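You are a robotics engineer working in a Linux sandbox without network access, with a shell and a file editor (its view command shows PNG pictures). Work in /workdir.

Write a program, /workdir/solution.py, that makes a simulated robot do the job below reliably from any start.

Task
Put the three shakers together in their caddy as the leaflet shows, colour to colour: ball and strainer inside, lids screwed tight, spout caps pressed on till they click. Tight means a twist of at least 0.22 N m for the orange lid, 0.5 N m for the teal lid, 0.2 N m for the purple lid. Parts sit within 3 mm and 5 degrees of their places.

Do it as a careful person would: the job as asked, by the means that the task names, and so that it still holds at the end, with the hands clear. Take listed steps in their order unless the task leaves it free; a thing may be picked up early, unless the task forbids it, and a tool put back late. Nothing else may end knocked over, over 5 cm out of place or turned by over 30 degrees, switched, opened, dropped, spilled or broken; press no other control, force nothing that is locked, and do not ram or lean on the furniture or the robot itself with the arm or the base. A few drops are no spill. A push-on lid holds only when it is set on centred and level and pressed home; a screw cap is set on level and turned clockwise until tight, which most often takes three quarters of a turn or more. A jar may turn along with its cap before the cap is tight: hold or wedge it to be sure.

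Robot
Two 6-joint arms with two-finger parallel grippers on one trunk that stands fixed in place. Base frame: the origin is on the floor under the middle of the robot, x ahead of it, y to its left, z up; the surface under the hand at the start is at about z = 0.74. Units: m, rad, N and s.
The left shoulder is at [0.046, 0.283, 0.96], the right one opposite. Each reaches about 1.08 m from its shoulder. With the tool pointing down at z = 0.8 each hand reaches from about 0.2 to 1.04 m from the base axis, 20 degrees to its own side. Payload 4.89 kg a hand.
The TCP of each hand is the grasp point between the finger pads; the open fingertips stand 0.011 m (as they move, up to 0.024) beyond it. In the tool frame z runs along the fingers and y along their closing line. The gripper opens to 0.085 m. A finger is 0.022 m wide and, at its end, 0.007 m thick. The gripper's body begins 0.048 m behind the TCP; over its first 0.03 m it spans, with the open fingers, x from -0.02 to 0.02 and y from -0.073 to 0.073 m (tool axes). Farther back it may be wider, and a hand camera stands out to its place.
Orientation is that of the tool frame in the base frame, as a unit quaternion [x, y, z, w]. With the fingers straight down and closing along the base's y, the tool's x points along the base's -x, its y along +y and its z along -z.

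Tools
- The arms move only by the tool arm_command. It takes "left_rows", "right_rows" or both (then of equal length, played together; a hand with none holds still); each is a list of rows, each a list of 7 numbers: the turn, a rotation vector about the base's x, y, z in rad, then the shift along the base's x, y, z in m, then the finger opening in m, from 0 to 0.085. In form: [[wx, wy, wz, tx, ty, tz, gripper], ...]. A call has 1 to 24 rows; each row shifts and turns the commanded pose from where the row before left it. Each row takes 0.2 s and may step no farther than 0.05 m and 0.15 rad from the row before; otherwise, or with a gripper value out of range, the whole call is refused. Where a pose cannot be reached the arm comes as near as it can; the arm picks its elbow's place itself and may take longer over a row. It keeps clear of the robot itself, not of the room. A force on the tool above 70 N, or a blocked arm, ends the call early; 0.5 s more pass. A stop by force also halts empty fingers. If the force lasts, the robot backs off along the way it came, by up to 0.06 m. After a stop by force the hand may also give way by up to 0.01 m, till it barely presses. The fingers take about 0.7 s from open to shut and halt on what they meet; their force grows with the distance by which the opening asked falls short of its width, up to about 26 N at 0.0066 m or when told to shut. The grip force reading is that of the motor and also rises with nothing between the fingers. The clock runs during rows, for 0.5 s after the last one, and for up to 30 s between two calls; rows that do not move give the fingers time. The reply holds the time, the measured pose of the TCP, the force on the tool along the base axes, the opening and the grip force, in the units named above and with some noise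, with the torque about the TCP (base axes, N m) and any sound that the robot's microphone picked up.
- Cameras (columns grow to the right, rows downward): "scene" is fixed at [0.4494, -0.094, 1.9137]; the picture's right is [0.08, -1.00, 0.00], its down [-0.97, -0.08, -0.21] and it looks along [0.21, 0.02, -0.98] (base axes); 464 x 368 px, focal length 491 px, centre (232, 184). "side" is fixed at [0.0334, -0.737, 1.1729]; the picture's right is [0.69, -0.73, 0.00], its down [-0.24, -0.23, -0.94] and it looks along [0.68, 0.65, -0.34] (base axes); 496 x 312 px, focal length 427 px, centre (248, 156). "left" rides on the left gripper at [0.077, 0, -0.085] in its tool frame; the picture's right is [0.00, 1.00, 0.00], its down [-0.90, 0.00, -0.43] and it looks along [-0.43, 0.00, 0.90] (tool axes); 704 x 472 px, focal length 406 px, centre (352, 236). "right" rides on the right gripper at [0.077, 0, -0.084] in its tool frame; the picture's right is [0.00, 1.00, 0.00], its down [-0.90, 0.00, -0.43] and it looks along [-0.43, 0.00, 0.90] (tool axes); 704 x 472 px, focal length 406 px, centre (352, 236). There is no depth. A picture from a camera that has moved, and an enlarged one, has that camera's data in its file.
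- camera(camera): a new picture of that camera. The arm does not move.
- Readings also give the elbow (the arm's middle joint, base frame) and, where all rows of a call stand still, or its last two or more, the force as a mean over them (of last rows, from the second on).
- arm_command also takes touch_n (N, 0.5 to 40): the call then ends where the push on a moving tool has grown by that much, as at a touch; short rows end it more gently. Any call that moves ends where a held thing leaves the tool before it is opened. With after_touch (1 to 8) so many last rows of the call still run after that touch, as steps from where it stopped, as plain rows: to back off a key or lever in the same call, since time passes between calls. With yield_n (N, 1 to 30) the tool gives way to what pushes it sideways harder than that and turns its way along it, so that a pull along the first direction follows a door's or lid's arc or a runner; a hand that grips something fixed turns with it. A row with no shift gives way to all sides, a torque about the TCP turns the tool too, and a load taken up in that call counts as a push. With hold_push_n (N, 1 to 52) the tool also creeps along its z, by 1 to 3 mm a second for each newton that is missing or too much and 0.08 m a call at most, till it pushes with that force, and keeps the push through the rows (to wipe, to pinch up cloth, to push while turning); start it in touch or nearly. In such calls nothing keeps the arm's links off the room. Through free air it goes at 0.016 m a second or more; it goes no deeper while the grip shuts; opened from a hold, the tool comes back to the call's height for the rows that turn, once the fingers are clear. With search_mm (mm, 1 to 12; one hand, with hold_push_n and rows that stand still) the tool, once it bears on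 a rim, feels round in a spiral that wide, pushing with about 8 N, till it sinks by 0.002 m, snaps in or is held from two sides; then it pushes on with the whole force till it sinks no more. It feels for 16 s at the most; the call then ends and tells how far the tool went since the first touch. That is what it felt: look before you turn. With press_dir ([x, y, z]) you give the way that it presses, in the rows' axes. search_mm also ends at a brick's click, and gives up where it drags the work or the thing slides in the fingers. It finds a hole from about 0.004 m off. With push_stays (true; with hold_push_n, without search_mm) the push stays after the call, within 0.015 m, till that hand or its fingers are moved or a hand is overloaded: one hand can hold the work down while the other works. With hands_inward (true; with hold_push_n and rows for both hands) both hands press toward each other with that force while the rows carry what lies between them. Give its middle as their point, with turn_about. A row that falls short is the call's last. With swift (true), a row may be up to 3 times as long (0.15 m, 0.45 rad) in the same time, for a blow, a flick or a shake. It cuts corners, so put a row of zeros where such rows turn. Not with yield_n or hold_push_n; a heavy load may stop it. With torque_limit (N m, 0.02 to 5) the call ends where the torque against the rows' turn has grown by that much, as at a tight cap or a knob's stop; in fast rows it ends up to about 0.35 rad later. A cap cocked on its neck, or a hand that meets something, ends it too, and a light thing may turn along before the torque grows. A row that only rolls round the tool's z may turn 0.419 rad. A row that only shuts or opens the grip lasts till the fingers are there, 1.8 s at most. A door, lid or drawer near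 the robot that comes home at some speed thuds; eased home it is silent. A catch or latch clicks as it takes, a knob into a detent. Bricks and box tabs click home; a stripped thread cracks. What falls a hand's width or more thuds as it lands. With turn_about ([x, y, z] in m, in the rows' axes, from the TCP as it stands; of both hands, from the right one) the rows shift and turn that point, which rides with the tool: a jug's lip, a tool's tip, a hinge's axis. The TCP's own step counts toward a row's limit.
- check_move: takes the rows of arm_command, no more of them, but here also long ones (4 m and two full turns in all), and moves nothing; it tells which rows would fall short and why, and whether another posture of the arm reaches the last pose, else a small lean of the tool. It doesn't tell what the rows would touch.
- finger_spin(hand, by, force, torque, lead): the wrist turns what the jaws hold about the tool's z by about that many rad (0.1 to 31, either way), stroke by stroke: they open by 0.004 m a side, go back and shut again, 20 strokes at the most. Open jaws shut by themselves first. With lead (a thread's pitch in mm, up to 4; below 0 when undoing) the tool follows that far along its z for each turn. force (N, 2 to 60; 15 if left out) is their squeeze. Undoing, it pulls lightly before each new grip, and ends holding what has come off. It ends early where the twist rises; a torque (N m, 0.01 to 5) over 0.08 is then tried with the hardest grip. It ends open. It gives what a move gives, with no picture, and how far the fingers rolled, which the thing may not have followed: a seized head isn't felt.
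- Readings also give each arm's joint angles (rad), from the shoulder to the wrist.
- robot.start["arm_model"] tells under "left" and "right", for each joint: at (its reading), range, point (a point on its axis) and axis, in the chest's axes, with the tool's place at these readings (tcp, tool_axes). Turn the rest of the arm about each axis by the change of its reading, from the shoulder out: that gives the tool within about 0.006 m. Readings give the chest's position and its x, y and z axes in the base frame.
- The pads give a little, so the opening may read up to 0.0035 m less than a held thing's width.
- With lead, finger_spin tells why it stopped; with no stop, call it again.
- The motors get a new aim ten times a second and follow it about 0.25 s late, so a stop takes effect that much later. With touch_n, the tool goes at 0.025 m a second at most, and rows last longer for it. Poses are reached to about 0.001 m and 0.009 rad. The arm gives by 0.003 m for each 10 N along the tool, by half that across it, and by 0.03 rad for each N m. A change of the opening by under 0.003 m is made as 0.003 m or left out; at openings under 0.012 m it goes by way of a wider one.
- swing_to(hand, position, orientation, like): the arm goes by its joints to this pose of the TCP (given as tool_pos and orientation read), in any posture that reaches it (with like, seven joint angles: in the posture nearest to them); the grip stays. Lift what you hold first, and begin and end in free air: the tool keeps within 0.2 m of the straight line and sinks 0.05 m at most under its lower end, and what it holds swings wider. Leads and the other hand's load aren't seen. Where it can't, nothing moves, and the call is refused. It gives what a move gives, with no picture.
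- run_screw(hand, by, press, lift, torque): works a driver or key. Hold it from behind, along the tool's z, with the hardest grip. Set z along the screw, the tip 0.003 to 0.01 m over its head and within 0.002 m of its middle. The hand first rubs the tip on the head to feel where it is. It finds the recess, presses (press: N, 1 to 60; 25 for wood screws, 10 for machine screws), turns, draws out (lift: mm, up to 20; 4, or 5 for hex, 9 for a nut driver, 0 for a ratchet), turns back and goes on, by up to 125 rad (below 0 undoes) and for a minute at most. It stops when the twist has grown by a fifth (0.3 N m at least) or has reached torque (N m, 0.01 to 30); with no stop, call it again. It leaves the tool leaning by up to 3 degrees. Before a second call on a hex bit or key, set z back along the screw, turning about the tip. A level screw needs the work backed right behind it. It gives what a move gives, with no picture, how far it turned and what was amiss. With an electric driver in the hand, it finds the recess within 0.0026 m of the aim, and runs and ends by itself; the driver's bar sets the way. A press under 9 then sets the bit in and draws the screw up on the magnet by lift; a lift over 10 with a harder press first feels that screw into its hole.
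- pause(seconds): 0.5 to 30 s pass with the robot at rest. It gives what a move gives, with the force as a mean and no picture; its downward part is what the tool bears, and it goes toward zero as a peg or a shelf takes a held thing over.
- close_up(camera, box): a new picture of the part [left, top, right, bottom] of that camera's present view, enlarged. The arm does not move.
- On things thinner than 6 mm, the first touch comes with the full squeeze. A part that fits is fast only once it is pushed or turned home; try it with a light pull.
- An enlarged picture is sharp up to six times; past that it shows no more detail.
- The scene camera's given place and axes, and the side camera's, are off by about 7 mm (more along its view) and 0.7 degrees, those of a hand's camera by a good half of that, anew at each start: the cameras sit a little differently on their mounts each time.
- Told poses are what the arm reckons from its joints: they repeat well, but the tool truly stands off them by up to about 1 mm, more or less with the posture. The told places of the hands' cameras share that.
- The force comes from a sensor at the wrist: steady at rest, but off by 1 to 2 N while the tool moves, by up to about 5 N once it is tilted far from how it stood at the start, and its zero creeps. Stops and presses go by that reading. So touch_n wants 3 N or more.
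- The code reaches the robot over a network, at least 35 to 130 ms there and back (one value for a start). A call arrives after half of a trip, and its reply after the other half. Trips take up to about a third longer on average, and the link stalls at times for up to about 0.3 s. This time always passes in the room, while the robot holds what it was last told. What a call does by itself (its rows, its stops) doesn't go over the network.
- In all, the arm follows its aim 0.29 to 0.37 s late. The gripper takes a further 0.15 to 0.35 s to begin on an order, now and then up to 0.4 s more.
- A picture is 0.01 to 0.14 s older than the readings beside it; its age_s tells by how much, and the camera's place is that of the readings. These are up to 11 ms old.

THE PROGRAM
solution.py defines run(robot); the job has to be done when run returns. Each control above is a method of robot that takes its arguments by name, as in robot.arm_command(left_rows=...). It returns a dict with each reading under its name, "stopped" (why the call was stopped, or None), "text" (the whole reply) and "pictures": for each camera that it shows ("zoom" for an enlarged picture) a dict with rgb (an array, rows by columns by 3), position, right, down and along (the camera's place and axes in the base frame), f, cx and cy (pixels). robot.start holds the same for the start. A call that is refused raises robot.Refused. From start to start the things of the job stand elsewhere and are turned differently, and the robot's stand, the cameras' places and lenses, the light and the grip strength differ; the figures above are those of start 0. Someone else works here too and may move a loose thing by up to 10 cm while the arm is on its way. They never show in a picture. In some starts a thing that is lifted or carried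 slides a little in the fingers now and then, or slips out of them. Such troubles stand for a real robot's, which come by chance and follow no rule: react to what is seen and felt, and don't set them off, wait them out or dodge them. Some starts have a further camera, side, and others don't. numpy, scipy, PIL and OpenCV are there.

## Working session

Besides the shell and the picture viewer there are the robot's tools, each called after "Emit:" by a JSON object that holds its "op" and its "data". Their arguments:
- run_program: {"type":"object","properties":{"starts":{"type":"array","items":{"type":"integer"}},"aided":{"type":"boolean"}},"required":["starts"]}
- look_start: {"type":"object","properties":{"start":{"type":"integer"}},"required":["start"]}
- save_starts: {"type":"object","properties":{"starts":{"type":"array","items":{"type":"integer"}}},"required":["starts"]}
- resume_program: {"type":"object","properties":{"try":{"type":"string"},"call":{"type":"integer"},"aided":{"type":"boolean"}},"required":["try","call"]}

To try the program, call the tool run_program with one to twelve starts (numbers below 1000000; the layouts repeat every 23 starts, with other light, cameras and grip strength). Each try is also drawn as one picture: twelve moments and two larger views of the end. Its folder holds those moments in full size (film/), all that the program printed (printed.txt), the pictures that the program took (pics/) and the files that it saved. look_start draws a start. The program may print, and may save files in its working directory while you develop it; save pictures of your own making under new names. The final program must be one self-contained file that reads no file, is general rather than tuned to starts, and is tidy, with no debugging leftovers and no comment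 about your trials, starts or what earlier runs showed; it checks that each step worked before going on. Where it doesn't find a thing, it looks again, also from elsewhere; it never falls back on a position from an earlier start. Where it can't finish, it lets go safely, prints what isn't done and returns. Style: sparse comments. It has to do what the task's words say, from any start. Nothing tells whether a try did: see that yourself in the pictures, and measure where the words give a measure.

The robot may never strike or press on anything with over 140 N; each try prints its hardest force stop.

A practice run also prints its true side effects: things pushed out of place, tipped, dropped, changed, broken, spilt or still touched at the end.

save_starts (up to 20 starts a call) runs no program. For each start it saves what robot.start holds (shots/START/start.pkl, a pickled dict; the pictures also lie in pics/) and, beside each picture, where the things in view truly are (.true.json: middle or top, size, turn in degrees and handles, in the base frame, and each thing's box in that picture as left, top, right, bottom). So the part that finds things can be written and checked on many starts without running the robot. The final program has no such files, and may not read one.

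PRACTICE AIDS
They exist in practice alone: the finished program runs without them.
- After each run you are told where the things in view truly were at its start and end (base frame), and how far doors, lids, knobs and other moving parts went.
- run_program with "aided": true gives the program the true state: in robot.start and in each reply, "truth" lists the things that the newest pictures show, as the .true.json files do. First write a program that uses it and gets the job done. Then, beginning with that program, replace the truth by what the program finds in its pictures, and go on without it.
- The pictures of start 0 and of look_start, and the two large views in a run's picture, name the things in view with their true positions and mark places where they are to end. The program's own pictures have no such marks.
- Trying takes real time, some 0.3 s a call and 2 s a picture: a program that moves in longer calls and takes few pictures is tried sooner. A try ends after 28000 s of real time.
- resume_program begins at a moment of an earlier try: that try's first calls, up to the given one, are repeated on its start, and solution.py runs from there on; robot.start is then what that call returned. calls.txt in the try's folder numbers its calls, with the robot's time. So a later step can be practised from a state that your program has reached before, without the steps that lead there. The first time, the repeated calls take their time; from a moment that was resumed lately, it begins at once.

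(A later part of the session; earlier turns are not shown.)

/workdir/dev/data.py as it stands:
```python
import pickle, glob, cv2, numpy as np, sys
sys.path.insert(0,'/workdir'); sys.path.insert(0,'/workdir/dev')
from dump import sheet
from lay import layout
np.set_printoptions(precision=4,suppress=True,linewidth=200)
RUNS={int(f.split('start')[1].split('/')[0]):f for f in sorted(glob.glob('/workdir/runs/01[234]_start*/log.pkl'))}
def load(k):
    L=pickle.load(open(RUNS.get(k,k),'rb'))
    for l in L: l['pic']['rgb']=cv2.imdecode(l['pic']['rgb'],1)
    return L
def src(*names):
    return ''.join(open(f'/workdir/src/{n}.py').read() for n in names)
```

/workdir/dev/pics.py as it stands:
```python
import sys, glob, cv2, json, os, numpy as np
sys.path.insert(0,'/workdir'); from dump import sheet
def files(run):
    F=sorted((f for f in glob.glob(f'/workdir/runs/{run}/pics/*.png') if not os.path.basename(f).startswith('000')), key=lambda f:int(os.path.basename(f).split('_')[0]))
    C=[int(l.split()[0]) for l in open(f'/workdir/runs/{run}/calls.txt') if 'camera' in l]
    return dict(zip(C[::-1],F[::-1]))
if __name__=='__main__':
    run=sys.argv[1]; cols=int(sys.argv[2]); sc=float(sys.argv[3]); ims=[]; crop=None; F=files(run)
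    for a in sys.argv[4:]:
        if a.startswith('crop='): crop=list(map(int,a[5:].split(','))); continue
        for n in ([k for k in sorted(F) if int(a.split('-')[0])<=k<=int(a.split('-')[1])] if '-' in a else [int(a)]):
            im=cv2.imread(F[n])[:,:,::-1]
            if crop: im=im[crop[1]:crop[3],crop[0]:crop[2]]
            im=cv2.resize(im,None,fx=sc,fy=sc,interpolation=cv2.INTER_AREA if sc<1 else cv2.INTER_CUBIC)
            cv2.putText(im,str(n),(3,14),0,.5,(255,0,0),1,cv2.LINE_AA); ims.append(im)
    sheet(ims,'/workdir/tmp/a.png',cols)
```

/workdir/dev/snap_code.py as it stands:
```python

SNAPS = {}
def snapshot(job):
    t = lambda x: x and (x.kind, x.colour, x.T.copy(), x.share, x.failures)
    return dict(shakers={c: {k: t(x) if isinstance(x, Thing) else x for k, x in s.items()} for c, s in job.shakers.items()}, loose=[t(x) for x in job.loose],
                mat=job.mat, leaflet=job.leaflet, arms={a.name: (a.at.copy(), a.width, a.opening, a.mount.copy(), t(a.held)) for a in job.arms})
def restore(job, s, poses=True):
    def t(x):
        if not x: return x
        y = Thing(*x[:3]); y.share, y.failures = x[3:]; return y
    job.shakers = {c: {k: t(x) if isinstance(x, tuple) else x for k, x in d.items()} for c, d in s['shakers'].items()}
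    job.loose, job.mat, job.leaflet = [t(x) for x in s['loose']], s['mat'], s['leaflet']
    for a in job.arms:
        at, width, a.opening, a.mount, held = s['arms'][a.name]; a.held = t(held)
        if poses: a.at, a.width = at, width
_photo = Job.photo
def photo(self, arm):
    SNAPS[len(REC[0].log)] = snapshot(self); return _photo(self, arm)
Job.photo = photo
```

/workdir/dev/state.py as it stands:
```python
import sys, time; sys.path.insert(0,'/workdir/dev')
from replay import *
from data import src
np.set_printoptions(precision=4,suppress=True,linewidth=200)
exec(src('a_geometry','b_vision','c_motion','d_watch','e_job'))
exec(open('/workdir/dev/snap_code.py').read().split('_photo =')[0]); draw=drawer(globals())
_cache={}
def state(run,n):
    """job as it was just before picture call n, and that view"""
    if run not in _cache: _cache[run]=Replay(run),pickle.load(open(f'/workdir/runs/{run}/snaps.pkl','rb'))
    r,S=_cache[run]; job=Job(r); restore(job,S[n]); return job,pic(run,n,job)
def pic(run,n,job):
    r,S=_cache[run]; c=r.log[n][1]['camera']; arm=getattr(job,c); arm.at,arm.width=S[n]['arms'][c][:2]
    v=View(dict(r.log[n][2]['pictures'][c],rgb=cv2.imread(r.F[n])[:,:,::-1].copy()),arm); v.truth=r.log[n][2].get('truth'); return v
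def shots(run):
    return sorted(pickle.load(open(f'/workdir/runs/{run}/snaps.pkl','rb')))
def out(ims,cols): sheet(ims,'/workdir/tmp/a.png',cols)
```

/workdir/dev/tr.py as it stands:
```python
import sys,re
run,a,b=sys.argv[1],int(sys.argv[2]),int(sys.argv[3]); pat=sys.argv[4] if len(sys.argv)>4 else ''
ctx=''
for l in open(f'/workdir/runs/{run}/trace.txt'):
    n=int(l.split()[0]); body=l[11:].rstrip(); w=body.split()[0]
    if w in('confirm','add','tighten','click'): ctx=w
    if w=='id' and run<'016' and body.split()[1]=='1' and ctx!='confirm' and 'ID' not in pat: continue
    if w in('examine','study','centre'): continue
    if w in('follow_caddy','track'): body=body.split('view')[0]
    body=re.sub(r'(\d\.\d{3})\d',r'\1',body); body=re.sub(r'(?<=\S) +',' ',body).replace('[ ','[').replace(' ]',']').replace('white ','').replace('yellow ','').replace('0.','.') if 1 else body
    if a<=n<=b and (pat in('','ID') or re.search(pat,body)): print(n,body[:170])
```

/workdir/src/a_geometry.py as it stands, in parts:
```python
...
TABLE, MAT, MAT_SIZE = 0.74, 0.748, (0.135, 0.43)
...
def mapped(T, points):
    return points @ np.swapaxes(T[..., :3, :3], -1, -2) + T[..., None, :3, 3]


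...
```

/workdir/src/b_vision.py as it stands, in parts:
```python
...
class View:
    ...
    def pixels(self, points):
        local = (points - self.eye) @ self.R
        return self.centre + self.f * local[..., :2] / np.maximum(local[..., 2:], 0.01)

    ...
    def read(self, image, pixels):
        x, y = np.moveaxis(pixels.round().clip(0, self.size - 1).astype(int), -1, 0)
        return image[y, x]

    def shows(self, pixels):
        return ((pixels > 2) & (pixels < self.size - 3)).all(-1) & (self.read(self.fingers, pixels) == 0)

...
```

Emit:
{"op": "run_program", "data": {"starts": [12,13,14,15,16,17,18,19,20,22,1,21], "aided": true}}

```text
start 12: the program ran to its end; ended at 1028 s after 567 calls; force stops 0; side effects: none; picture: runs/016_start12/film.png
truly, at the start (base frame, m): shaker caddy middle [0.645, -0.07, 0.766], turned -90.0 degrees; orange shaker cup middle [0.617, 0.174, 0.803], turned -116.0 degrees; mixing ball middle [0.669, -0.528, 0.755], turned -96.0 degrees; white strainer middle [0.675, 0.446, 0.751], turned -123.0 degrees; teal shaker cup middle [0.611, 0.293, 0.803], turned 73.0 degrees; mixing ball middle [0.75, -0.244, 0.763], turned 83.0 degrees; white strainer middle [0.55, 0.45, 0.751], turned 1.0 degrees; purple shaker cup middle [0.742, 0.093, 0.803], turned 123.0 degrees; mixing ball middle [0.811, -0.46, 0.755], turned 174.0 degrees; white strainer middle [0.858, 0.262, 0.751], turned 8.0 degrees; orange lid middle [0.808, -0.327, 0.768], turned 97.0 degrees; orange spout cap middle [0.71, -0.414, 0.757], turned -107.0 degrees; teal lid middle [0.385, -0.273, 0.762], turned 167.0 degrees; teal spout cap middle [0.516, -0.445, 0.754], turned -160.0 degrees; purple lid middle [0.745, -0.115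, 0.77], turned 76.0 degrees; purple spout cap middle [0.549, 0.036, 0.757], turned 142.0 degrees
truly, at the end (base frame, m): shaker caddy middle [0.645, -0.071, 0.766], turned -90.0 degrees; orange shaker cup middle [0.647, 0.024, 0.809], turned 124.0 degrees; mixing ball middle [0.646, -0.072, 0.773], turned 161.0 degrees; white strainer middle [0.647, -0.071, 0.867], turned 65.0 degrees; teal shaker cup middle [0.646, -0.071, 0.809], turned -47.0 degrees; mixing ball middle [0.649, -0.171, 0.773], turned -78.0 degrees; white strainer middle [0.645, -0.167, 0.867], turned -144.0 degrees; purple shaker cup middle [0.645, -0.166, 0.809], turned 5.0 degrees; mixing ball middle [0.645, 0.023, 0.773], turned 27.0 degrees; white strainer middle [0.647, 0.024, 0.867], turned -132.0 degrees; orange lid middle [0.647, 0.024, 0.874], turned 86.0 degrees; orange spout cap middle [0.647, 0.024, 0.893], turned -104.0 degrees; teal lid middle [0.646, -0.071, 0.875], turned 161.0 degrees; teal spout cap middle [0.646, -0.071, 0.893], turned -164.0 degrees; purple lid middle [0.645, -0.166, 0.874], turned -112.0 degrees; purple spout cap middle [0.645, -0.166, 0.893], turned -168.0 degrees
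the purple lid has moved
orange shaker: done, lid tight at 0.61 N m
teal shaker: done, lid tight at 0.91 N m
purple shaker: done, lid tight at 0.74 N m
[sim 1028 s, calls 568, pictures 118, real 1277 s, cpu 101 s]

start 13: the program ran to its end; ended at 991 s after 563 calls; force stops 0; side effects: none; picture: runs/016_start13/film.png
truly, at the start (base frame, m): shaker caddy middle [0.595, -0.17, 0.766], turned -90.0 degrees; orange shaker cup middle [0.487, 0.255, 0.803], turned -23.0 degrees; mixing ball middle [0.684, -0.657, 0.755], turned -106.0 degrees; white strainer middle [0.582, 0.222, 0.759], turned -42.0 degrees; teal shaker cup middle [0.692, 0.307, 0.795], turned 163.0 degrees; mixing ball middle [0.687, -0.362, 0.763], turned -10.0 degrees; white strainer middle [0.483, -0.055, 0.759], turned -133.0 degrees; purple shaker cup middle [0.843, 0.172, 0.795], turned 119.0 degrees; mixing ball middle [0.55, -0.586, 0.763], turned 30.0 degrees; white strainer middle [0.655, 0.089, 0.759], turned -60.0 degrees; orange lid middle [0.472, -0.593, 0.767], turned -12.0 degrees; orange spout cap middle [0.672, -0.402, 0.757], turned 69.0 degrees; teal lid middle [0.877, -0.428, 0.762], turned -137.0 degrees; teal spout cap middle [0.496, -0.34, 0.757], turned 54.0 degrees; purple lid middle [0.502, -0.221, 0.77], turned 98.0 degrees; purple spout cap middle [0.79, -0.47, 0.749], turned -35.0 degrees
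truly, at the end (base frame, m): shaker caddy middle [0.595, -0.17, 0.766], turned -90.0 degrees; orange shaker cup middle [0.596, -0.074, 0.809], turned -151.0 degrees; mixing ball middle [0.591, -0.071, 0.773], turned 128.0 degrees; white strainer middle [0.594, -0.17, 0.867], turned -150.0 degrees; teal shaker cup middle [0.594, -0.17, 0.809], turned -16.0 degrees; mixing ball middle [0.597, -0.258, 0.773], turned 136.0 degrees; white strainer middle [0.595, -0.264, 0.867], turned 149.0 degrees; purple shaker cup middle [0.595, -0.264, 0.809], turned 21.0 degrees; mixing ball middle [0.59, -0.175, 0.773], turned -116.0 degrees; white strainer middle [0.596, -0.075, 0.867], turned 178.0 degrees; orange lid middle [0.596, -0.074, 0.874], turned 45.0 degrees; orange spout cap middle [0.596, -0.074, 0.893], turned 72.0 degrees; teal lid middle [0.594, -0.17, 0.875], turned 173.0 degrees; teal spout cap middle [0.594, -0.17, 0.893], turned 39.0 degrees; purple lid middle [0.595, -0.264, 0.874], turned 107.0 degrees; purple spout cap middle [0.595, -0.264, 0.893], turned -32.0 degrees
the fingers missed the white strainer
no free path for the right arm
orange shaker: done, lid tight at 0.61 N m
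teal shaker: done, lid tight at 0.89 N m
purple shaker: done, lid tight at 0.61 N m
[sim 991 s, calls 564, pictures 120, real 1238 s, cpu 93 s]

start 14: the program ran to its end; ended at 1042 s after 594 calls; force stops 0; side effects: none; picture: runs/016_start14/film.png
truly, at the start (base frame, m): shaker caddy middle [0.595, -0.12, 0.766], turned -90.0 degrees; orange shaker cup middle [0.48, -0.058, 0.803], turned 153.0 degrees; mixing ball middle [0.489, -0.377, 0.763], turned 94.0 degrees; white strainer middle [0.849, 0.131, 0.751], turned -90.0 degrees; teal shaker cup middle [0.394, 0.135, 0.766], turned 87.0 degrees; mixing ball middle [0.441, -0.356, 0.755], turned 81.0 degrees; white strainer middle [0.703, -0.014, 0.759], turned 176.0 degrees; purple shaker cup middle [0.43, 0.359, 0.795], turned 61.0 degrees; mixing ball middle [0.495, -0.313, 0.763], turned 114.0 degrees; white strainer middle [0.631, 0.318, 0.757], turned 42.0 degrees; orange lid middle [0.746, -0.553, 0.767], turned -137.0 degrees; orange spout cap middle [0.757, -0.426, 0.753], turned -47.0 degrees; teal lid middle [0.693, -0.31, 0.77], turned 100.0 degrees; teal spout cap middle [0.546, -0.352, 0.757], turned -103.0 degrees; purple lid middle [0.488, -0.549, 0.768], turned -87.0 degrees; purple spout cap middle [0.349, -0.223, 0.749], turned -112.0 degrees
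truly, at the end (base frame, m): shaker caddy middle [0.595, -0.12, 0.766], turned -90.0 degrees; orange shaker cup middle [0.596, -0.025, 0.809], turned 55.0 degrees; mixing ball middle [0.598, -0.208, 0.773], turned -52.0 degrees; white strainer middle [0.596, -0.025, 0.867], turned 173.0 degrees; teal shaker cup middle [0.595, -0.121, 0.809], turned 13.0 degrees; mixing ball middle [0.596, -0.025, 0.773], turned -69.0 degrees; white strainer middle [0.596, -0.214, 0.867], turned 62.0 degrees; purple shaker cup middle [0.596, -0.214, 0.809], turned -77.0 degrees; mixing ball middle [0.597, -0.126, 0.773], turned -104.0 degrees; white strainer middle [0.594, -0.121, 0.867], turned -127.0 degrees; orange lid middle [0.596, -0.025, 0.874], turned -88.0 degrees; orange spout cap middle [0.596, -0.025, 0.893], turned -64.0 degrees; teal lid middle [0.595, -0.121, 0.875], turned 97.0 degrees; teal spout cap middle [0.595, -0.121, 0.893], turned -109.0 degrees; purple lid middle [0.596, -0.214, 0.874], turned -70.0 degrees; purple spout cap middle [0.596, -0.214, 0.893], turned -151.0 degrees
the right arm stopped in row 10 (right hand): the held thing left the tool; the commanded pose is now the measured one
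orange shaker: done, lid tight at 0.67 N m
teal shaker: done, lid tight at 0.88 N m
purple shaker: done, lid tight at 0.67 N m
[sim 1042 s, calls 595, pictures 125, real 1278 s, cpu 97 s]

start 15: the program ran to its end; ended at 1081 s after 624 calls; force stops 0; side effects: none; picture: runs/016_start15/film.png
truly, at the start (base frame, m): shaker caddy middle [0.645, -0.02, 0.766], turned -90.0 degrees; orange shaker cup middle [0.645, 0.467, 0.795], turned 100.0 degrees; mixing ball middle [0.661, -0.213, 0.763], turned 147.0 degrees; white strainer middle [0.51, 0.135, 0.756], turned -79.0 degrees; teal shaker cup middle [0.903, 0.247, 0.795], turned 43.0 degrees; mixing ball middle [0.525, -0.439, 0.763], turned 54.0 degrees; white strainer middle [0.539, 0.284, 0.759], turned -50.0 degrees; purple shaker cup middle [0.533, 0.022, 0.803], turned -89.0 degrees; mixing ball middle [0.815, -0.391, 0.755], turned -31.0 degrees; white strainer middle [0.641, 0.313, 0.759], turned -91.0 degrees; orange lid middle [0.657, -0.514, 0.762], turned 117.0 degrees; orange spout cap middle [0.738, -0.116, 0.757], turned -51.0 degrees; teal lid middle [0.58, -0.25, 0.77], turned -171.0 degrees; teal spout cap middle [0.448, -0.167, 0.749], turned 18.0 degrees; purple lid middle [0.527, -0.11, 0.77], turned 108.0 degrees; purple spout cap middle [0.87, -0.332, 0.749], turned -48.0 degrees
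truly, at the end (base frame, m): shaker caddy middle [0.645, -0.02, 0.766], turned -90.0 degrees; orange shaker cup middle [0.646, 0.075, 0.809], turned -51.0 degrees; mixing ball middle [0.649, -0.116, 0.773], turned -64.0 degrees; white strainer middle [0.646, 0.074, 0.867], turned 164.0 degrees; teal shaker cup middle [0.644, -0.02, 0.809], turned -136.0 degrees; mixing ball middle [0.647, -0.026, 0.773], turned -119.0 degrees; white strainer middle [0.644, -0.021, 0.867], turned 149.0 degrees; purple shaker cup middle [0.646, -0.115, 0.809], turned 167.0 degrees; mixing ball middle [0.645, 0.069, 0.773], turned -174.0 degrees; white strainer middle [0.645, -0.114, 0.867], turned 138.0 degrees; orange lid middle [0.646, 0.075, 0.874], turned 128.0 degrees; orange spout cap middle [0.646, 0.075, 0.893], turned -96.0 degrees; teal lid middle [0.644, -0.02, 0.875], turned 150.0 degrees; teal spout cap middle [0.644, -0.02, 0.893], turned -12.0 degrees; purple lid middle [0.646, -0.115, 0.874], turned 112.0 degrees; purple spout cap middle [0.646, -0.115, 0.893], turned -80.0 degrees
orange shaker: done, lid tight at 0.64 N m
teal shaker: done, lid tight at 0.90 N m
purple shaker: done, lid tight at 0.69 N m
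[sim 1081 s, calls 625, pictures 139, real 1372 s, cpu 111 s]

start 16: the program ran to its end; ended at 1006 s after 541 calls; force stops 0; side effects: none; picture: runs/016_start16/film.png
truly, at the start (base frame, m): shaker caddy middle [0.645, -0.12, 0.766], turned -90.0 degrees; orange shaker cup middle [0.664, 0.399, 0.795], turned -31.0 degrees; mixing ball middle [0.622, -0.513, 0.763], turned -94.0 degrees; white strainer middle [0.538, -0.167, 0.759], turned 110.0 degrees; teal shaker cup middle [0.873, 0.174, 0.795], turned -52.0 degrees; mixing ball middle [0.678, -0.592, 0.755], turned 80.0 degrees; white strainer middle [0.567, 0.24, 0.759], turned -6.0 degrees; purple shaker cup middle [0.64, 0.08, 0.803], turned 92.0 degrees; mixing ball middle [0.753, -0.532, 0.763], turned -139.0 degrees; white strainer middle [0.512, 0.113, 0.756], turned 89.0 degrees; orange lid middle [0.807, -0.441, 0.768], turned -97.0 degrees; orange spout cap middle [0.732, -0.405, 0.757], turned 11.0 degrees; teal lid middle [0.716, -0.464, 0.77], turned 179.0 degrees; teal spout cap middle [0.531, -0.506, 0.757], turned 76.0 degrees; purple lid middle [0.505, -0.365, 0.767], turned 53.0 degrees; purple spout cap middle [0.559, -0.094, 0.757], turned 145.0 degrees
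truly, at the end (base frame, m): shaker caddy middle [0.646, -0.121, 0.766], turned -90.0 degrees; orange shaker cup middle [0.648, -0.026, 0.809], turned -177.0 degrees; mixing ball middle [0.649, -0.221, 0.773], turned 77.0 degrees; white strainer middle [0.647, -0.027, 0.867], turned -63.0 degrees; teal shaker cup middle [0.647, -0.121, 0.809], turned 148.0 degrees; mixing ball middle [0.642, -0.03, 0.773], turned -44.0 degrees; white strainer middle [0.646, -0.216, 0.867], turned -130.0 degrees; purple shaker cup middle [0.646, -0.216, 0.809], turned -22.0 degrees; mixing ball middle [0.648, -0.121, 0.773], turned 91.0 degrees; white strainer middle [0.646, -0.121, 0.867], turned -74.0 degrees; orange lid middle [0.648, -0.026, 0.874], turned -75.0 degrees; orange spout cap middle [0.648, -0.026, 0.893], turned 10.0 degrees; teal lid middle [0.647, -0.121, 0.875], turned -170.0 degrees; teal spout cap middle [0.647, -0.121, 0.893], turned 89.0 degrees; purple lid middle [0.646, -0.216, 0.874], turned 48.0 degrees; purple spout cap middle [0.646, -0.216, 0.893], turned -178.0 degrees
the white strainer has moved
orange shaker: done, lid tight at 0.92 N m
teal shaker: done, lid tight at 0.89 N m
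purple shaker: done, lid tight at 0.59 N m
[sim 1006 s, calls 542, pictures 118, real 1229 s, cpu 92 s]

start 17: the program ran to its end; ended at 996 s after 575 calls; force stops 0; side effects: none; picture: runs/016_start17/film.png
truly, at the start (base frame, m): shaker caddy middle [0.595, -0.07, 0.766], turned -90.0 degrees; orange shaker cup middle [0.822, 0.233, 0.766], turned 96.0 degrees; mixing ball middle [0.487, -0.073, 0.763], turned -22.0 degrees; white strainer middle [0.481, 0.017, 0.759], turned -29.0 degrees; teal shaker cup middle [0.732, 0.291, 0.803], turned 163.0 degrees; mixing ball middle [0.76, -0.472, 0.755], turned -25.0 degrees; white strainer middle [0.331, 0.05, 0.751], turned -109.0 degrees; purple shaker cup middle [0.658, 0.147, 0.803], turned 54.0 degrees; mixing ball middle [0.454, -0.27, 0.755], turned -174.0 degrees; white strainer middle [0.686, 0.426, 0.751], turned 48.0 degrees; orange lid middle [0.682, -0.363, 0.77], turned 75.0 degrees; orange spout cap middle [0.384, -0.431, 0.749], turned 158.0 degrees; teal lid middle [0.403, -0.186, 0.762], turned -29.0 degrees; teal spout cap middle [0.466, -0.468, 0.754], turned 157.0 degrees; purple lid middle [0.822, -0.392, 0.762], turned -100.0 degrees; purple spout cap middle [0.695, -0.453, 0.757], turned 77.0 degrees
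truly, at the end (base frame, m): shaker caddy middle [0.596, -0.07, 0.766], turned -90.0 degrees; orange shaker cup middle [0.596, 0.025, 0.809], turned -134.0 degrees; mixing ball middle [0.599, -0.159, 0.773], turned 152.0 degrees; white strainer middle [0.597, -0.07, 0.867], turned -148.0 degrees; teal shaker cup middle [0.597, -0.07, 0.809], turned -15.0 degrees; mixing ball middle [0.596, -0.069, 0.773], turned 175.0 degrees; white strainer middle [0.597, -0.165, 0.867], turned 162.0 degrees; purple shaker cup middle [0.596, -0.165, 0.809], turned -72.0 degrees; mixing ball middle [0.598, 0.028, 0.773], turned 25.0 degrees; white strainer middle [0.596, 0.025, 0.867], turned -105.0 degrees; orange lid middle [0.596, 0.025, 0.874], turned 100.0 degrees; orange spout cap middle [0.596, 0.025, 0.893], turned 162.0 degrees; teal lid middle [0.597, -0.07, 0.875], turned -36.0 degrees; teal spout cap middle [0.597, -0.07, 0.893], turned 131.0 degrees; purple lid middle [0.596, -0.165, 0.874], turned -96.0 degrees; purple spout cap middle [0.596, -0.165, 0.893], turned 81.0 degrees
orange shaker: done, lid tight at 0.68 N m
teal shaker: done, lid tight at 0.88 N m
purple shaker: done, lid tight at 0.72 N m
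[sim 996 s, calls 576, pictures 121, real 1208 s, cpu 96 s]

start 18: the program ran to its end; ended at 1276 s after 664 calls; force stops 0; side effects: none; picture: runs/016_start18/film.png
truly, at the start (base frame, m): shaker caddy middle [0.645, -0.02, 0.766], turned -90.0 degrees; orange shaker cup middle [0.445, 0.189, 0.766], turned 90.0 degrees; mixing ball middle [0.505, -0.29, 0.755], turned 135.0 degrees; white strainer middle [0.548, 0.223, 0.759], turned -93.0 degrees; teal shaker cup middle [0.874, 0.295, 0.766], turned 94.0 degrees; mixing ball middle [0.545, -0.168, 0.763], turned -2.0 degrees; white strainer middle [0.706, 0.328, 0.759], turned 160.0 degrees; purple shaker cup middle [0.743, -0.114, 0.803], turned -60.0 degrees; mixing ball middle [0.544, -0.37, 0.763], turned -150.0 degrees; white strainer middle [0.547, 0.409, 0.759], turned -126.0 degrees; orange lid middle [0.657, -0.536, 0.762], turned -43.0 degrees; orange spout cap middle [0.806, -0.272, 0.753], turned 124.0 degrees; teal lid middle [0.751, -0.408, 0.77], turned 50.0 degrees; teal spout cap middle [0.599, -0.404, 0.757], turned -62.0 degrees; purple lid middle [0.714, -0.282, 0.77], turned 98.0 degrees; purple spout cap middle [0.435, -0.441, 0.749], turned 101.0 degrees
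truly, at the end (base frame, m): shaker caddy middle [0.646, -0.02, 0.766], turned -90.0 degrees; orange shaker cup middle [0.648, 0.075, 0.809], turned 2.0 degrees; mixing ball middle [0.645, -0.027, 0.773], turned -35.0 degrees; white strainer middle [0.647, -0.115, 0.867], turned 151.0 degrees; teal shaker cup middle [0.647, -0.021, 0.809], turned 75.0 degrees; mixing ball middle [0.649, 0.077, 0.773], turned -179.0 degrees; white strainer middle [0.648, 0.076, 0.867], turned 21.0 degrees; purple shaker cup middle [0.647, -0.115, 0.809], turned 128.0 degrees; mixing ball middle [0.646, -0.12, 0.773], turned 58.0 degrees; white strainer middle [0.646, -0.021, 0.867], turned 90.0 degrees; orange lid middle [0.648, 0.075, 0.874], turned -4.0 degrees; orange spout cap middle [0.648, 0.075, 0.893], turned 117.0 degrees; teal lid middle [0.647, -0.021, 0.875], turned 52.0 degrees; teal spout cap middle [0.647, -0.021, 0.893], turned -68.0 degrees; purple lid middle [0.647, -0.115, 0.874], turned 117.0 degrees; purple spout cap middle [0.647, -0.115, 0.893], turned 106.0 degrees
the left arm stopped in row 5 (left hand): the held thing left the tool; the commanded pose is now the measured one
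orange shaker: done, lid tight at 0.87 N m
teal shaker: done, lid tight at 0.91 N m
purple shaker: done, lid tight at 0.73 N m
[sim 1276 s, calls 665, pictures 150, real 1500 s, cpu 112 s]

start 19: the program ran to its end; ended at 966 s after 526 calls; force stops 0; side effects: none; picture: runs/016_start19/film.png
truly, at the start (base frame, m): shaker caddy middle [0.695, -0.12, 0.766], turned -90.0 degrees; orange shaker cup middle [0.582, 0.287, 0.803], turned 150.0 degrees; mixing ball middle [0.751, -0.299, 0.763], turned 145.0 degrees; white strainer middle [0.761, 0.372, 0.751], turned -103.0 degrees; teal shaker cup middle [0.751, 0.275, 0.803], turned 77.0 degrees; mixing ball middle [0.561, -0.252, 0.755], turned -72.0 degrees; white strainer middle [0.862, 0.184, 0.755], turned 14.0 degrees; purple shaker cup middle [0.784, -0.124, 0.803], turned 172.0 degrees; mixing ball middle [0.584, -0.374, 0.763], turned -113.0 degrees; white strainer middle [0.577, 0.113, 0.759], turned -153.0 degrees; orange lid middle [0.642, -0.564, 0.768], turned 81.0 degrees; orange spout cap middle [0.448, -0.249, 0.749], turned -140.0 degrees; teal lid middle [0.762, -0.386, 0.77], turned 6.0 degrees; teal spout cap middle [0.603, -0.14, 0.757], turned -175.0 degrees; purple lid middle [0.848, -0.56, 0.767], turned -162.0 degrees; purple spout cap middle [0.609, -0.202, 0.757], turned 45.0 degrees
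truly, at the end (base frame, m): shaker caddy middle [0.695, -0.12, 0.766], turned -90.0 degrees; orange shaker cup middle [0.695, -0.025, 0.809], turned 166.0 degrees; mixing ball middle [0.696, -0.216, 0.773], turned 157.0 degrees; white strainer middle [0.64, 0.241, 0.759], turned 180.0 degrees; teal shaker cup middle [0.695, -0.121, 0.809], turned 55.0 degrees; mixing ball middle [0.696, -0.025, 0.773], turned -68.0 degrees; white strainer middle [0.863, 0.184, 0.755], turned 14.0 degrees; purple shaker cup middle [0.696, -0.216, 0.809], turned 148.0 degrees; mixing ball middle [0.694, -0.121, 0.773], turned -118.0 degrees; white strainer middle [0.771, 0.09, 0.759], turned 43.0 degrees; orange lid middle [0.642, -0.566, 0.768], turned 81.0 degrees; orange spout cap middle [0.448, -0.249, 0.749], turned -140.0 degrees; teal lid middle [0.762, -0.386, 0.77], turned 6.0 degrees; teal spout cap middle [0.603, -0.14, 0.757], turned -175.0 degrees; purple lid middle [0.848, -0.56, 0.767], turned -163.0 degrees; purple spout cap middle [0.609, -0.202, 0.757], turned 45.0 degrees
there is no room to put the white strainer in
there is no room to put the white strainer in
there is no room to put the white strainer in
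there is no room to put the white strainer in
the fingers missed the white strainer
the left arm stopped in row 5 (left hand): the held thing left the tool; the commanded pose is now the measured one
there is no room to put the white strainer in
there is no room to put the white strainer in
there is no room to put the white strainer in
there is no room to put the white strainer in
there is no room to put the white strainer in
the left arm stopped in row 7 (left hand): the held thing left the tool; the commanded pose is now the measured one
there is no room to put the white strainer in
there is no room to put the white strainer in
there is no room to put the white strainer in
there is no room to put the white strainer in
there is no room to put the white strainer in
the left arm stopped in row 11 (left hand): the held thing left the tool; the commanded pose is now the measured one
there is no room to put the white strainer in
there is no room to put the white strainer in
orange shaker: not done: strainer, lid, twist, cap, click
teal shaker: not done: strainer, lid, twist, cap, click
purple shaker: not done: strainer, lid, twist, cap, click
[sim 966 s, calls 527, pictures 127, real 1044 s, cpu 139 s]

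start 20: the program ran to its end; ended at 989 s after 572 calls; force stops 0; side effects: none; picture: runs/016_start20/film.png
truly, at the start (base frame, m): shaker caddy middle [0.595, -0.17, 0.766], turned -90.0 degrees; orange shaker cup middle [0.517, 0.072, 0.803], turned -149.0 degrees; mixing ball middle [0.589, -0.351, 0.763], turned 37.0 degrees; white strainer middle [0.77, 0.113, 0.751], turned 23.0 degrees; teal shaker cup middle [0.613, 0.341, 0.795], turned -125.0 degrees; mixing ball middle [0.699, -0.23, 0.763], turned 131.0 degrees; white strainer middle [0.468, -0.181, 0.757], turned 30.0 degrees; purple shaker cup middle [0.422, -0.017, 0.795], turned 73.0 degrees; mixing ball middle [0.598, -0.465, 0.768], turned -26.0 degrees; white strainer middle [0.514, 0.209, 0.759], turned -4.0 degrees; orange lid middle [0.744, -0.555, 0.77], turned -143.0 degrees; orange spout cap middle [0.366, -0.41, 0.749], turned 18.0 degrees; teal lid middle [0.45, -0.379, 0.767], turned -83.0 degrees; teal spout cap middle [0.699, -0.315, 0.757], turned -150.0 degrees; purple lid middle [0.691, -0.398, 0.77], turned 84.0 degrees; purple spout cap middle [0.489, -0.25, 0.757], turned 80.0 degrees
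truly, at the end (base frame, m): shaker caddy middle [0.596, -0.168, 0.766], turned -90.0 degrees; orange shaker cup middle [0.595, -0.072, 0.809], turned 96.0 degrees; mixing ball middle [0.601, -0.162, 0.773], turned -179.0 degrees; white strainer middle [0.596, -0.262, 0.867], turned -85.0 degrees; teal shaker cup middle [0.597, -0.167, 0.809], turned 104.0 degrees; mixing ball middle [0.598, -0.257, 0.773], turned -84.0 degrees; white strainer middle [0.596, -0.072, 0.867], turned -157.0 degrees; purple shaker cup middle [0.597, -0.263, 0.809], turned -21.0 degrees; mixing ball middle [0.598, -0.067, 0.773], turned -163.0 degrees; white strainer middle [0.597, -0.166, 0.867], turned -144.0 degrees; orange lid middle [0.595, -0.072, 0.874], turned -109.0 degrees; orange spout cap middle [0.595, -0.072, 0.893], turned 18.0 degrees; teal lid middle [0.597, -0.167, 0.875], turned -156.0 degrees; teal spout cap middle [0.597, -0.167, 0.893], turned -164.0 degrees; purple lid middle [0.597, -0.263, 0.874], turned 118.0 degrees; purple spout cap middle [0.597, -0.263, 0.893], turned 60.0 degrees
the teal lid has moved
orange shaker: done, lid tight at 0.62 N m
teal shaker: done, lid tight at 0.89 N m
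purple shaker: done, lid tight at 0.67 N m
[sim 990 s, calls 573, pictures 120, real 1283 s, cpu 80 s]

start 22: the program ran to its end; ended at 181 s after 107 calls; force stops 0; side effects: none; picture: runs/016_start22/film.png
truly, at the start (base frame, m): shaker caddy middle [0.595, -0.12, 0.766], turned -90.0 degrees; orange shaker cup middle [0.814, 0.2, 0.795], turned -115.0 degrees; mixing ball middle [0.46, -0.441, 0.755], turned 116.0 degrees; white strainer middle [0.516, 0.074, 0.759], turned -177.0 degrees; teal shaker cup middle [0.691, 0.307, 0.803], turned -36.0 degrees; mixing ball middle [0.456, -0.34, 0.755], turned 28.0 degrees; white strainer middle [0.461, 0.174, 0.756], turned -12.0 degrees; purple shaker cup middle [0.506, 0.36, 0.795], turned -74.0 degrees; mixing ball middle [0.601, -0.568, 0.755], turned 103.0 degrees; white strainer middle [0.631, 0.413, 0.751], turned -96.0 degrees; orange lid middle [0.709, -0.578, 0.767], turned 97.0 degrees; orange spout cap middle [0.649, -0.347, 0.757], turned 161.0 degrees; teal lid middle [0.803, -0.42, 0.762], turned -102.0 degrees; teal spout cap middle [0.508, -0.529, 0.757], turned 35.0 degrees; purple lid middle [0.505, -0.182, 0.77], turned -81.0 degrees; purple spout cap middle [0.394, -0.215, 0.749], turned -53.0 degrees
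truly, at the end (base frame, m): shaker caddy middle [0.595, -0.12, 0.766], turned -90.0 degrees; orange shaker cup middle [0.814, 0.2, 0.795], turned -115.0 degrees; mixing ball middle [0.46, -0.441, 0.755], turned 116.0 degrees; white strainer middle [0.516, 0.074, 0.759], turned -177.0 degrees; teal shaker cup middle [0.691, 0.307, 0.803], turned -36.0 degrees; mixing ball middle [0.456, -0.34, 0.755], turned 28.0 degrees; white strainer middle [0.461, 0.174, 0.756], turned -12.0 degrees; purple shaker cup middle [0.506, 0.36, 0.795], turned -74.0 degrees; mixing ball middle [0.601, -0.568, 0.755], turned 103.0 degrees; white strainer middle [0.631, 0.413, 0.751], turned -96.0 degrees; orange lid middle [0.709, -0.578, 0.767], turned 97.0 degrees; orange spout cap middle [0.649, -0.347, 0.757], turned 161.0 degrees; teal lid middle [0.803, -0.42, 0.762], turned -102.0 degrees; teal spout cap middle [0.508, -0.529, 0.757], turned 35.0 degrees; purple lid middle [0.505, -0.182, 0.77], turned -81.0 degrees; purple spout cap middle [0.394, -0.215, 0.749], turned -53.0 degrees
the left camera cannot be checked against the caddy
the caddy is not to be seen
orange shaker: not done: cup, ball, strainer, lid, twist, cap, click
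teal shaker: not done: cup, ball, strainer, lid, twist, cap, click
purple shaker: not done: cup, ball, strainer, lid, twist, cap, click
[sim 180 s, calls 108, pictures 51, real 208 s, cpu 30 s]

start 1: the program ran to its end; ended at 1083 s after 594 calls; force stops 0; side effects: none; picture: runs/016_start1/film.png
truly, at the start (base frame, m): shaker caddy middle [0.645, 0.03, 0.766], turned -90.0 degrees; orange shaker cup middle [0.437, 0.372, 0.766], turned 81.0 degrees; mixing ball middle [0.739, -0.368, 0.763], turned 68.0 degrees; white strainer middle [0.654, 0.302, 0.759], turned -113.0 degrees; teal shaker cup middle [0.544, 0.512, 0.795], turned 155.0 degrees; mixing ball middle [0.622, -0.427, 0.755], turned 36.0 degrees; white strainer middle [0.513, 0.198, 0.756], turned -67.0 degrees; purple shaker cup middle [0.491, 0.103, 0.795], turned 176.0 degrees; mixing ball middle [0.536, -0.153, 0.763], turned -94.0 degrees; white strainer middle [0.9, 0.34, 0.751], turned 167.0 degrees; orange lid middle [0.927, -0.314, 0.762], turned -90.0 degrees; orange spout cap middle [0.523, -0.409, 0.753], turned 160.0 degrees; teal lid middle [0.404, -0.134, 0.762], turned -174.0 degrees; teal spout cap middle [0.791, -0.329, 0.757], turned 2.0 degrees; purple lid middle [0.724, -0.22, 0.77], turned -136.0 degrees; purple spout cap middle [0.435, -0.258, 0.749], turned 158.0 degrees
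truly, at the end (base frame, m): shaker caddy middle [0.645, 0.029, 0.766], turned -90.0 degrees; orange shaker cup middle [0.646, 0.123, 0.809], turned 152.0 degrees; mixing ball middle [0.648, -0.073, 0.773], turned -92.0 degrees; white strainer middle [0.645, -0.068, 0.867], turned 103.0 degrees; teal shaker cup middle [0.645, 0.028, 0.809], turned -16.0 degrees; mixing ball middle [0.648, 0.022, 0.773], turned -27.0 degrees; white strainer middle [0.646, 0.123, 0.867], turned 178.0 degrees; purple shaker cup middle [0.645, -0.068, 0.809], turned 58.0 degrees; mixing ball middle [0.65, 0.119, 0.773], turned 90.0 degrees; white strainer middle [0.645, 0.028, 0.867], turned 55.0 degrees; orange lid middle [0.646, 0.123, 0.874], turned -66.0 degrees; orange spout cap middle [0.646, 0.123, 0.893], turned 98.0 degrees; teal lid middle [0.645, 0.028, 0.875], turned 161.0 degrees; teal spout cap middle [0.645, 0.028, 0.893], turned -5.0 degrees; purple lid middle [0.645, -0.068, 0.874], turned -128.0 degrees; purple spout cap middle [0.645, -0.068, 0.893], turned 136.0 degrees
the teal lid has moved
orange shaker: done, lid tight at 0.72 N m
teal shaker: done, lid tight at 0.90 N m
purple shaker: done, lid tight at 0.71 N m
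[sim 1083 s, calls 595, pictures 126, real 1318 s, cpu 96 s]

start 21: the program ran to its end; ended at 2483 s after 1330 calls; force stops 0; side effects: none; picture: runs/016_start21/film.png
truly, at the start (base frame, m): shaker caddy middle [0.645, -0.12, 0.766], turned -90.0 degrees; orange shaker cup middle [0.561, -0.054, 0.803], turned -95.0 degrees; mixing ball middle [0.496, -0.162, 0.755], turned -147.0 degrees; white strainer middle [0.469, 0.004, 0.751], turned 38.0 degrees; teal shaker cup middle [0.887, 0.118, 0.765], turned 83.0 degrees; mixing ball middle [0.557, -0.185, 0.763], turned -178.0 degrees; white strainer middle [0.954, 0.255, 0.752], turned 180.0 degrees; purple shaker cup middle [0.537, 0.156, 0.803], turned -44.0 degrees; mixing ball middle [0.757, -0.602, 0.755], turned 107.0 degrees; white strainer middle [0.712, 0.252, 0.759], turned 26.0 degrees; orange lid middle [0.503, -0.416, 0.767], turned 35.0 degrees; orange spout cap middle [0.59, -0.582, 0.749], turned -82.0 degrees; teal lid middle [0.769, -0.523, 0.77], turned -57.0 degrees; teal spout cap middle [0.37, -0.511, 0.749], turned -79.0 degrees; purple lid middle [0.743, -0.366, 0.77], turned -134.0 degrees; purple spout cap middle [0.483, -0.223, 0.749], turned 46.0 degrees
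truly, at the end (base frame, m): shaker caddy middle [0.645, -0.121, 0.766], turned -90.0 degrees; orange shaker cup middle [0.646, -0.027, 0.809], turned -47.0 degrees; mixing ball middle [0.647, -0.026, 0.773], turned -171.0 degrees; white strainer middle [0.644, -0.122, 0.867], turned -72.0 degrees; teal shaker cup middle [0.645, -0.121, 0.809], turned -76.0 degrees; mixing ball middle [0.647, -0.116, 0.773], turned 3.0 degrees; white strainer middle [0.954, 0.255, 0.752], turned 180.0 degrees; purple shaker cup middle [0.646, -0.217, 0.809], turned -157.0 degrees; mixing ball middle [0.65, -0.222, 0.773], turned 23.0 degrees; white strainer middle [0.646, -0.217, 0.867], turned -103.0 degrees; orange lid middle [0.503, -0.416, 0.767], turned 35.0 degrees; orange spout cap middle [0.59, -0.582, 0.749], turned -82.0 degrees; teal lid middle [0.645, -0.121, 0.875], turned -23.0 degrees; teal spout cap middle [0.645, -0.121, 0.893], turned -60.0 degrees; purple lid middle [0.646, -0.217, 0.874], turned -136.0 degrees; purple spout cap middle [0.646, -0.217, 0.893], turned 25.0 degrees
there is no room to grasp the teal cup
what looked like a white strainer is none
what looked like a white strainer is none
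what looked like a white strainer is none
what looked like a white strainer is none
the white strainer has moved
the white strainer has moved
what looked like a white strainer is none
what looked like a white strainer is none
what looked like a white strainer is none
the white strainer has moved
what looked like a white strainer is none
what looked like a white strainer is none
what looked like a white strainer is none
what looked like a white strainer is none
what looked like a white strainer is none
what looked like a white strainer is none
orange shaker: not done: strainer, lid, twist, cap, click
teal shaker: done, lid tight at 0.89 N m
purple shaker: done, lid tight at 0.83 N m
[sim 2483 s, calls 1331, pictures 478, real 2617 s, cpu 398 s]
```

```bash
cd /workdir; cp -r src src_v2; python dev/tr.py 016_start22 0 200; python dev/pics.py 016_start22 4 0.5 1-45
```

```text
0  survey
0    locate_caddy right
3      -> view
24    locate_caddy left
38      -> view
46    locate_caddy left
50      -> view
58    locate_caddy left
62      -> view
62    !!! the left camera cannot be checked against the caddy
62  survey
62    locate_caddy right
65      -> view
86    locate_caddy left
106      !!! the caddy is not to be seen
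```

View /workdir/tmp/a.png

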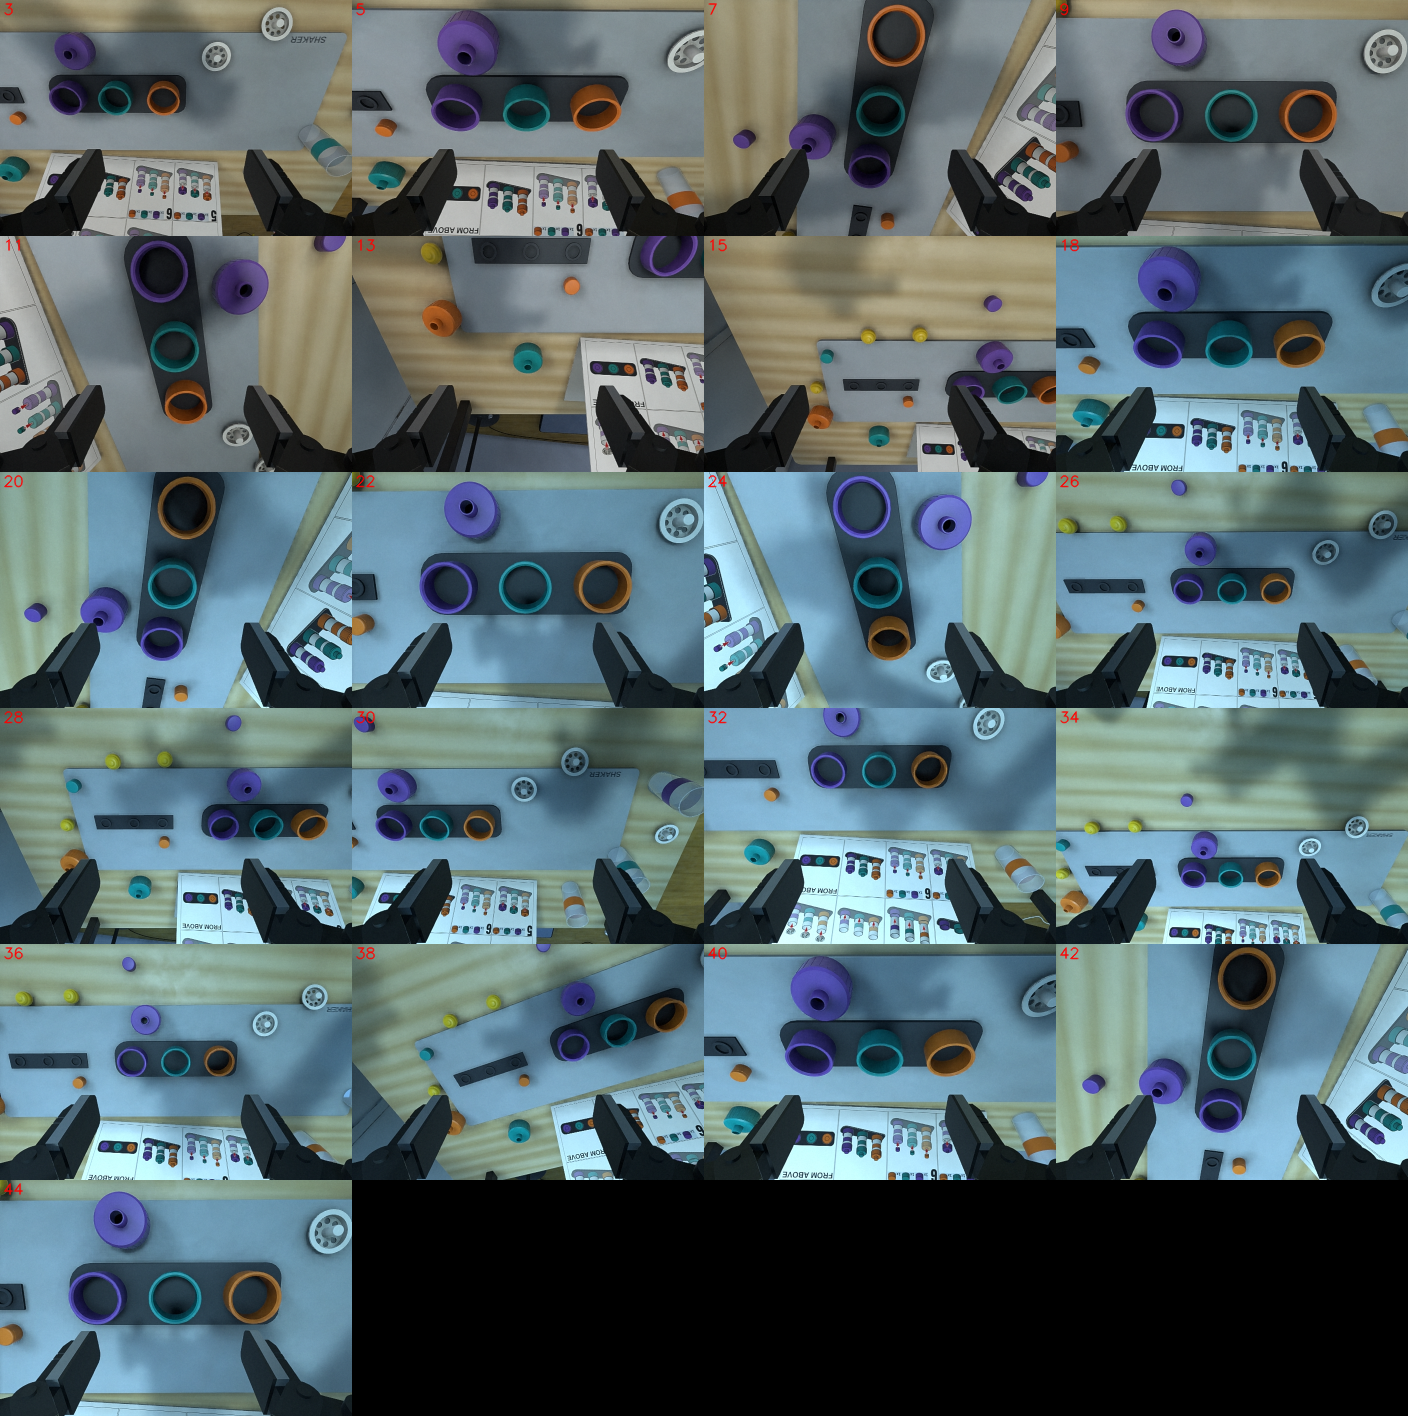

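```bash
cd /workdir && ls shots | tr '\n' ' '; cat dev/replay.py | head -30; cat > tmp/t9.py <<'E'
import sys; sys.path.insert(0,'/workdir/dev')
from state import *
import glob
M=sys.modules['state']
for f in sorted(glob.glob('runs/01[56]*/snaps.pkl')):
    run=f.split('/')[1]; S=shots(run); job,v=state(run,S[-1]); res={'left':[],'right':[]}
    pts=mapped(job.mat,np.array([[x,y,MAT] for x in np.linspace(-.12,.12,13) for y in np.linspace(-.4,.4,41)]))
    for n in S[:60:2]:
        v=pic(run,n,job); px=v.pixels(pts); px=px[v.shows(px)]
        if len(px)>80:
            c=np.log(v.read(v.image,px)+1); res[v.arm.name].append(np.median(np.c_[c[:,0]-c[:,1],c[:,2]-c[:,1],c[:,1]],0))
    print(run,*[f'{k} {np.mean(r,0).round(2)} sd {np.std(r,0).round(2)}' for k,r in res.items()])
    M._cache.clear()
E
python tmp/t9.py
```

```text
0 1 10 11 12 13 14 15 16 17 18 19 2 20 21 22 3 4 5 6 7 8 9 # open-loop replay of a recorded try through the present source
import sys, pickle, cv2, numpy as np
sys.path.insert(0,'/workdir/dev'); from pics import files
class End(BaseException): pass
class Replay:
    class Refused(Exception): pass
    def __init__(s,run,stop=None):
        s.log=pickle.load(open(f'/workdir/runs/{run}/log.pkl','rb')); s.start=s.log[0][2]; s.i=0; s.stop=stop or len(s.log)-1
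        s.F=dict(zip([i for i,x in enumerate(s.log) if x[0]=='camera'][::-1],list(files(run).values())))
    def __getattr__(s,name):
        def call(**k):
            s.i+=1
            if s.i>s.stop: raise End('stop')
            n,k0,r=s.log[s.i]
            if n!=name or set(k)!=set(k0): raise End(f'diverged at {s.i}: {name} {list(k)} vs {n} {list(k0)}')
            if isinstance(r,str): raise s.Refused(r)
            if n=='camera':
                r=dict(r); c=k['camera']; r['pictures']={c:dict(r['pictures'][c],rgb=cv2.imread(s.F[s.i])[:,:,::-1].copy())}
            return r
        return call
def play(run,stop=None,own=True):
    G={'REPLAY':1,'__name__':'sol'}
    exec(compile(open(f'/workdir/runs/{run}/solution.py' if own else '/workdir/solution.py').read(),'sol','exec'),G)
    jobs=[]; init=G['Job'].__init__
    def new(self,r): init(self,r); jobs.append(self)
    G['Job'].__init__=new
    try: G['run'](Replay(run,stop))
    except End as e:
        print(e); tb=e.__traceback__; G['frames']={}
        while tb: G['frames'][tb.tb_frame.f_code.co_name]=tb.tb_frame.f_locals; tb=tb.tb_next
015_start0 left [-0.02 -0.01  4.88] sd [0.01 0.   0.08] right [-0.04  0.01  4.9 ] sd [0.   0.   0.08]
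015_start1 left [-0.01 -0.03  5.09] sd [0.01 0.01 0.07] right [ 0.02 -0.02  5.03] sd [0.   0.   0.06]
015_start10 left [-0.05 -0.01  5.02] sd [0.   0.   0.06] right [-0.03 -0.02  5.11] sd [0.01 0.   0.06]
015_start11 left [-0.03  0.    4.96] sd [0.   0.01 0.06] right [-0.06  0.04  4.98] sd [0.   0.   0.09]
015_start21 left [ 0.04 -0.05  4.78] sd [0.01 0.01 0.1 ] right [ 0.01 -0.06  4.84] sd [0.01 0.01 0.07]
015_start3 left [ 0.05 -0.07  4.45] sd [0.02 0.   0.08] right [ 0.04 -0.02  4.76] sd [0.01 0.01 0.05]
015_start4 left [ 0.07 -0.06  5.02] sd [0.   0.   0.09] right [ 0.04 -0.06  5.02] sd [0.01 0.01 0.09]
015_start5 left [-0.06  0.02  4.92] sd [0.   0.01 0.04] right [-0.03  0.03  5.  ] sd [0.   0.   0.07]
015_start6 left [-0.02 -0.04  4.99] sd [0.   0.   0.08] right [-0.01 -0.05  4.92] sd [0.   0.   0.07]
015_start7 left [-0.07  0.05  4.73] sd [0.   0.01 0.08] right [-0.06  0.05  4.74] sd [0.   0.   0.06]
015_start8 left [0.01 0.02 4.8 ] sd [0.01 0.   0.07] right [ 0.07 -0.01  4.99] sd [0.   0.   0.06]
015_start9 left [-0.07  0.    4.81] sd [0.02 0.01 0.08] right [ 0.   -0.05  4.95] sd [0.02 0.01 0.1 ]
016_start1 left [-0.01 -0.03  5.07] sd [0.01 0.01 0.1 ] right [ 0.02 -0.02  4.98] sd [0.   0.01 0.08]
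016_start12 left [-0.05 -0.03  4.8 ] sd [0.   0.01 0.11] right [-0.04 -0.06  4.78] sd [0.   0.01 0.11]
016_start13 left [-0.03  0.08  4.88] sd [0.01 0.   0.09] right [-0.06  0.09  4.83] sd [0.   0.01 0.05]
016_start14 left [-0.08  0.02  4.96] sd [0.   0.   0.11] right [-0.06  0.02  4.89] sd [0.   0.   0.07]
016_start15 left [-0.04  0.    4.91] sd [0.   0.01 0.07] right [-0.04  0.03  4.89] sd [0.   0.   0.09]
016_start16 left [-0.03 -0.01  4.89] sd [0.01 0.   0.06] right [ 0.01 -0.02  4.93] sd [0.   0.   0.05]
016_start17 left [-0.06  0.02  4.87] sd [0.01 0.01 0.09] right [-0.05  0.01  4.89] sd [0.   0.01 0.08]
016_start18 left [-0.   -0.04  4.8 ] sd [0.01 0.01 0.09] right [ 0.02 -0.04  4.95] sd [0.   0.01 0.06]
016_start19 left [ 0.01 -0.06  4.93] sd [0.01 0.01 0.11] right [-0.07 -0.    4.93] sd [0.   0.01 0.06]
016_start20 left [-0.02  0.01  4.86] sd [0.01 0.   0.06] right [-0.14  0.09  5.16] sd [0.   0.01 0.05]
016_start21 left [ 0.03 -0.05  4.76] sd [0.02 0.01 0.1 ] right [ 0.01 -0.06  4.83] sd [0.01 0.01 0.05]
016_start22 left [-0.33  0.16  4.94] sd [0.01 0.   0.07] right [-0.08  0.04  4.78] sd [0.   0.01 0.14]
```

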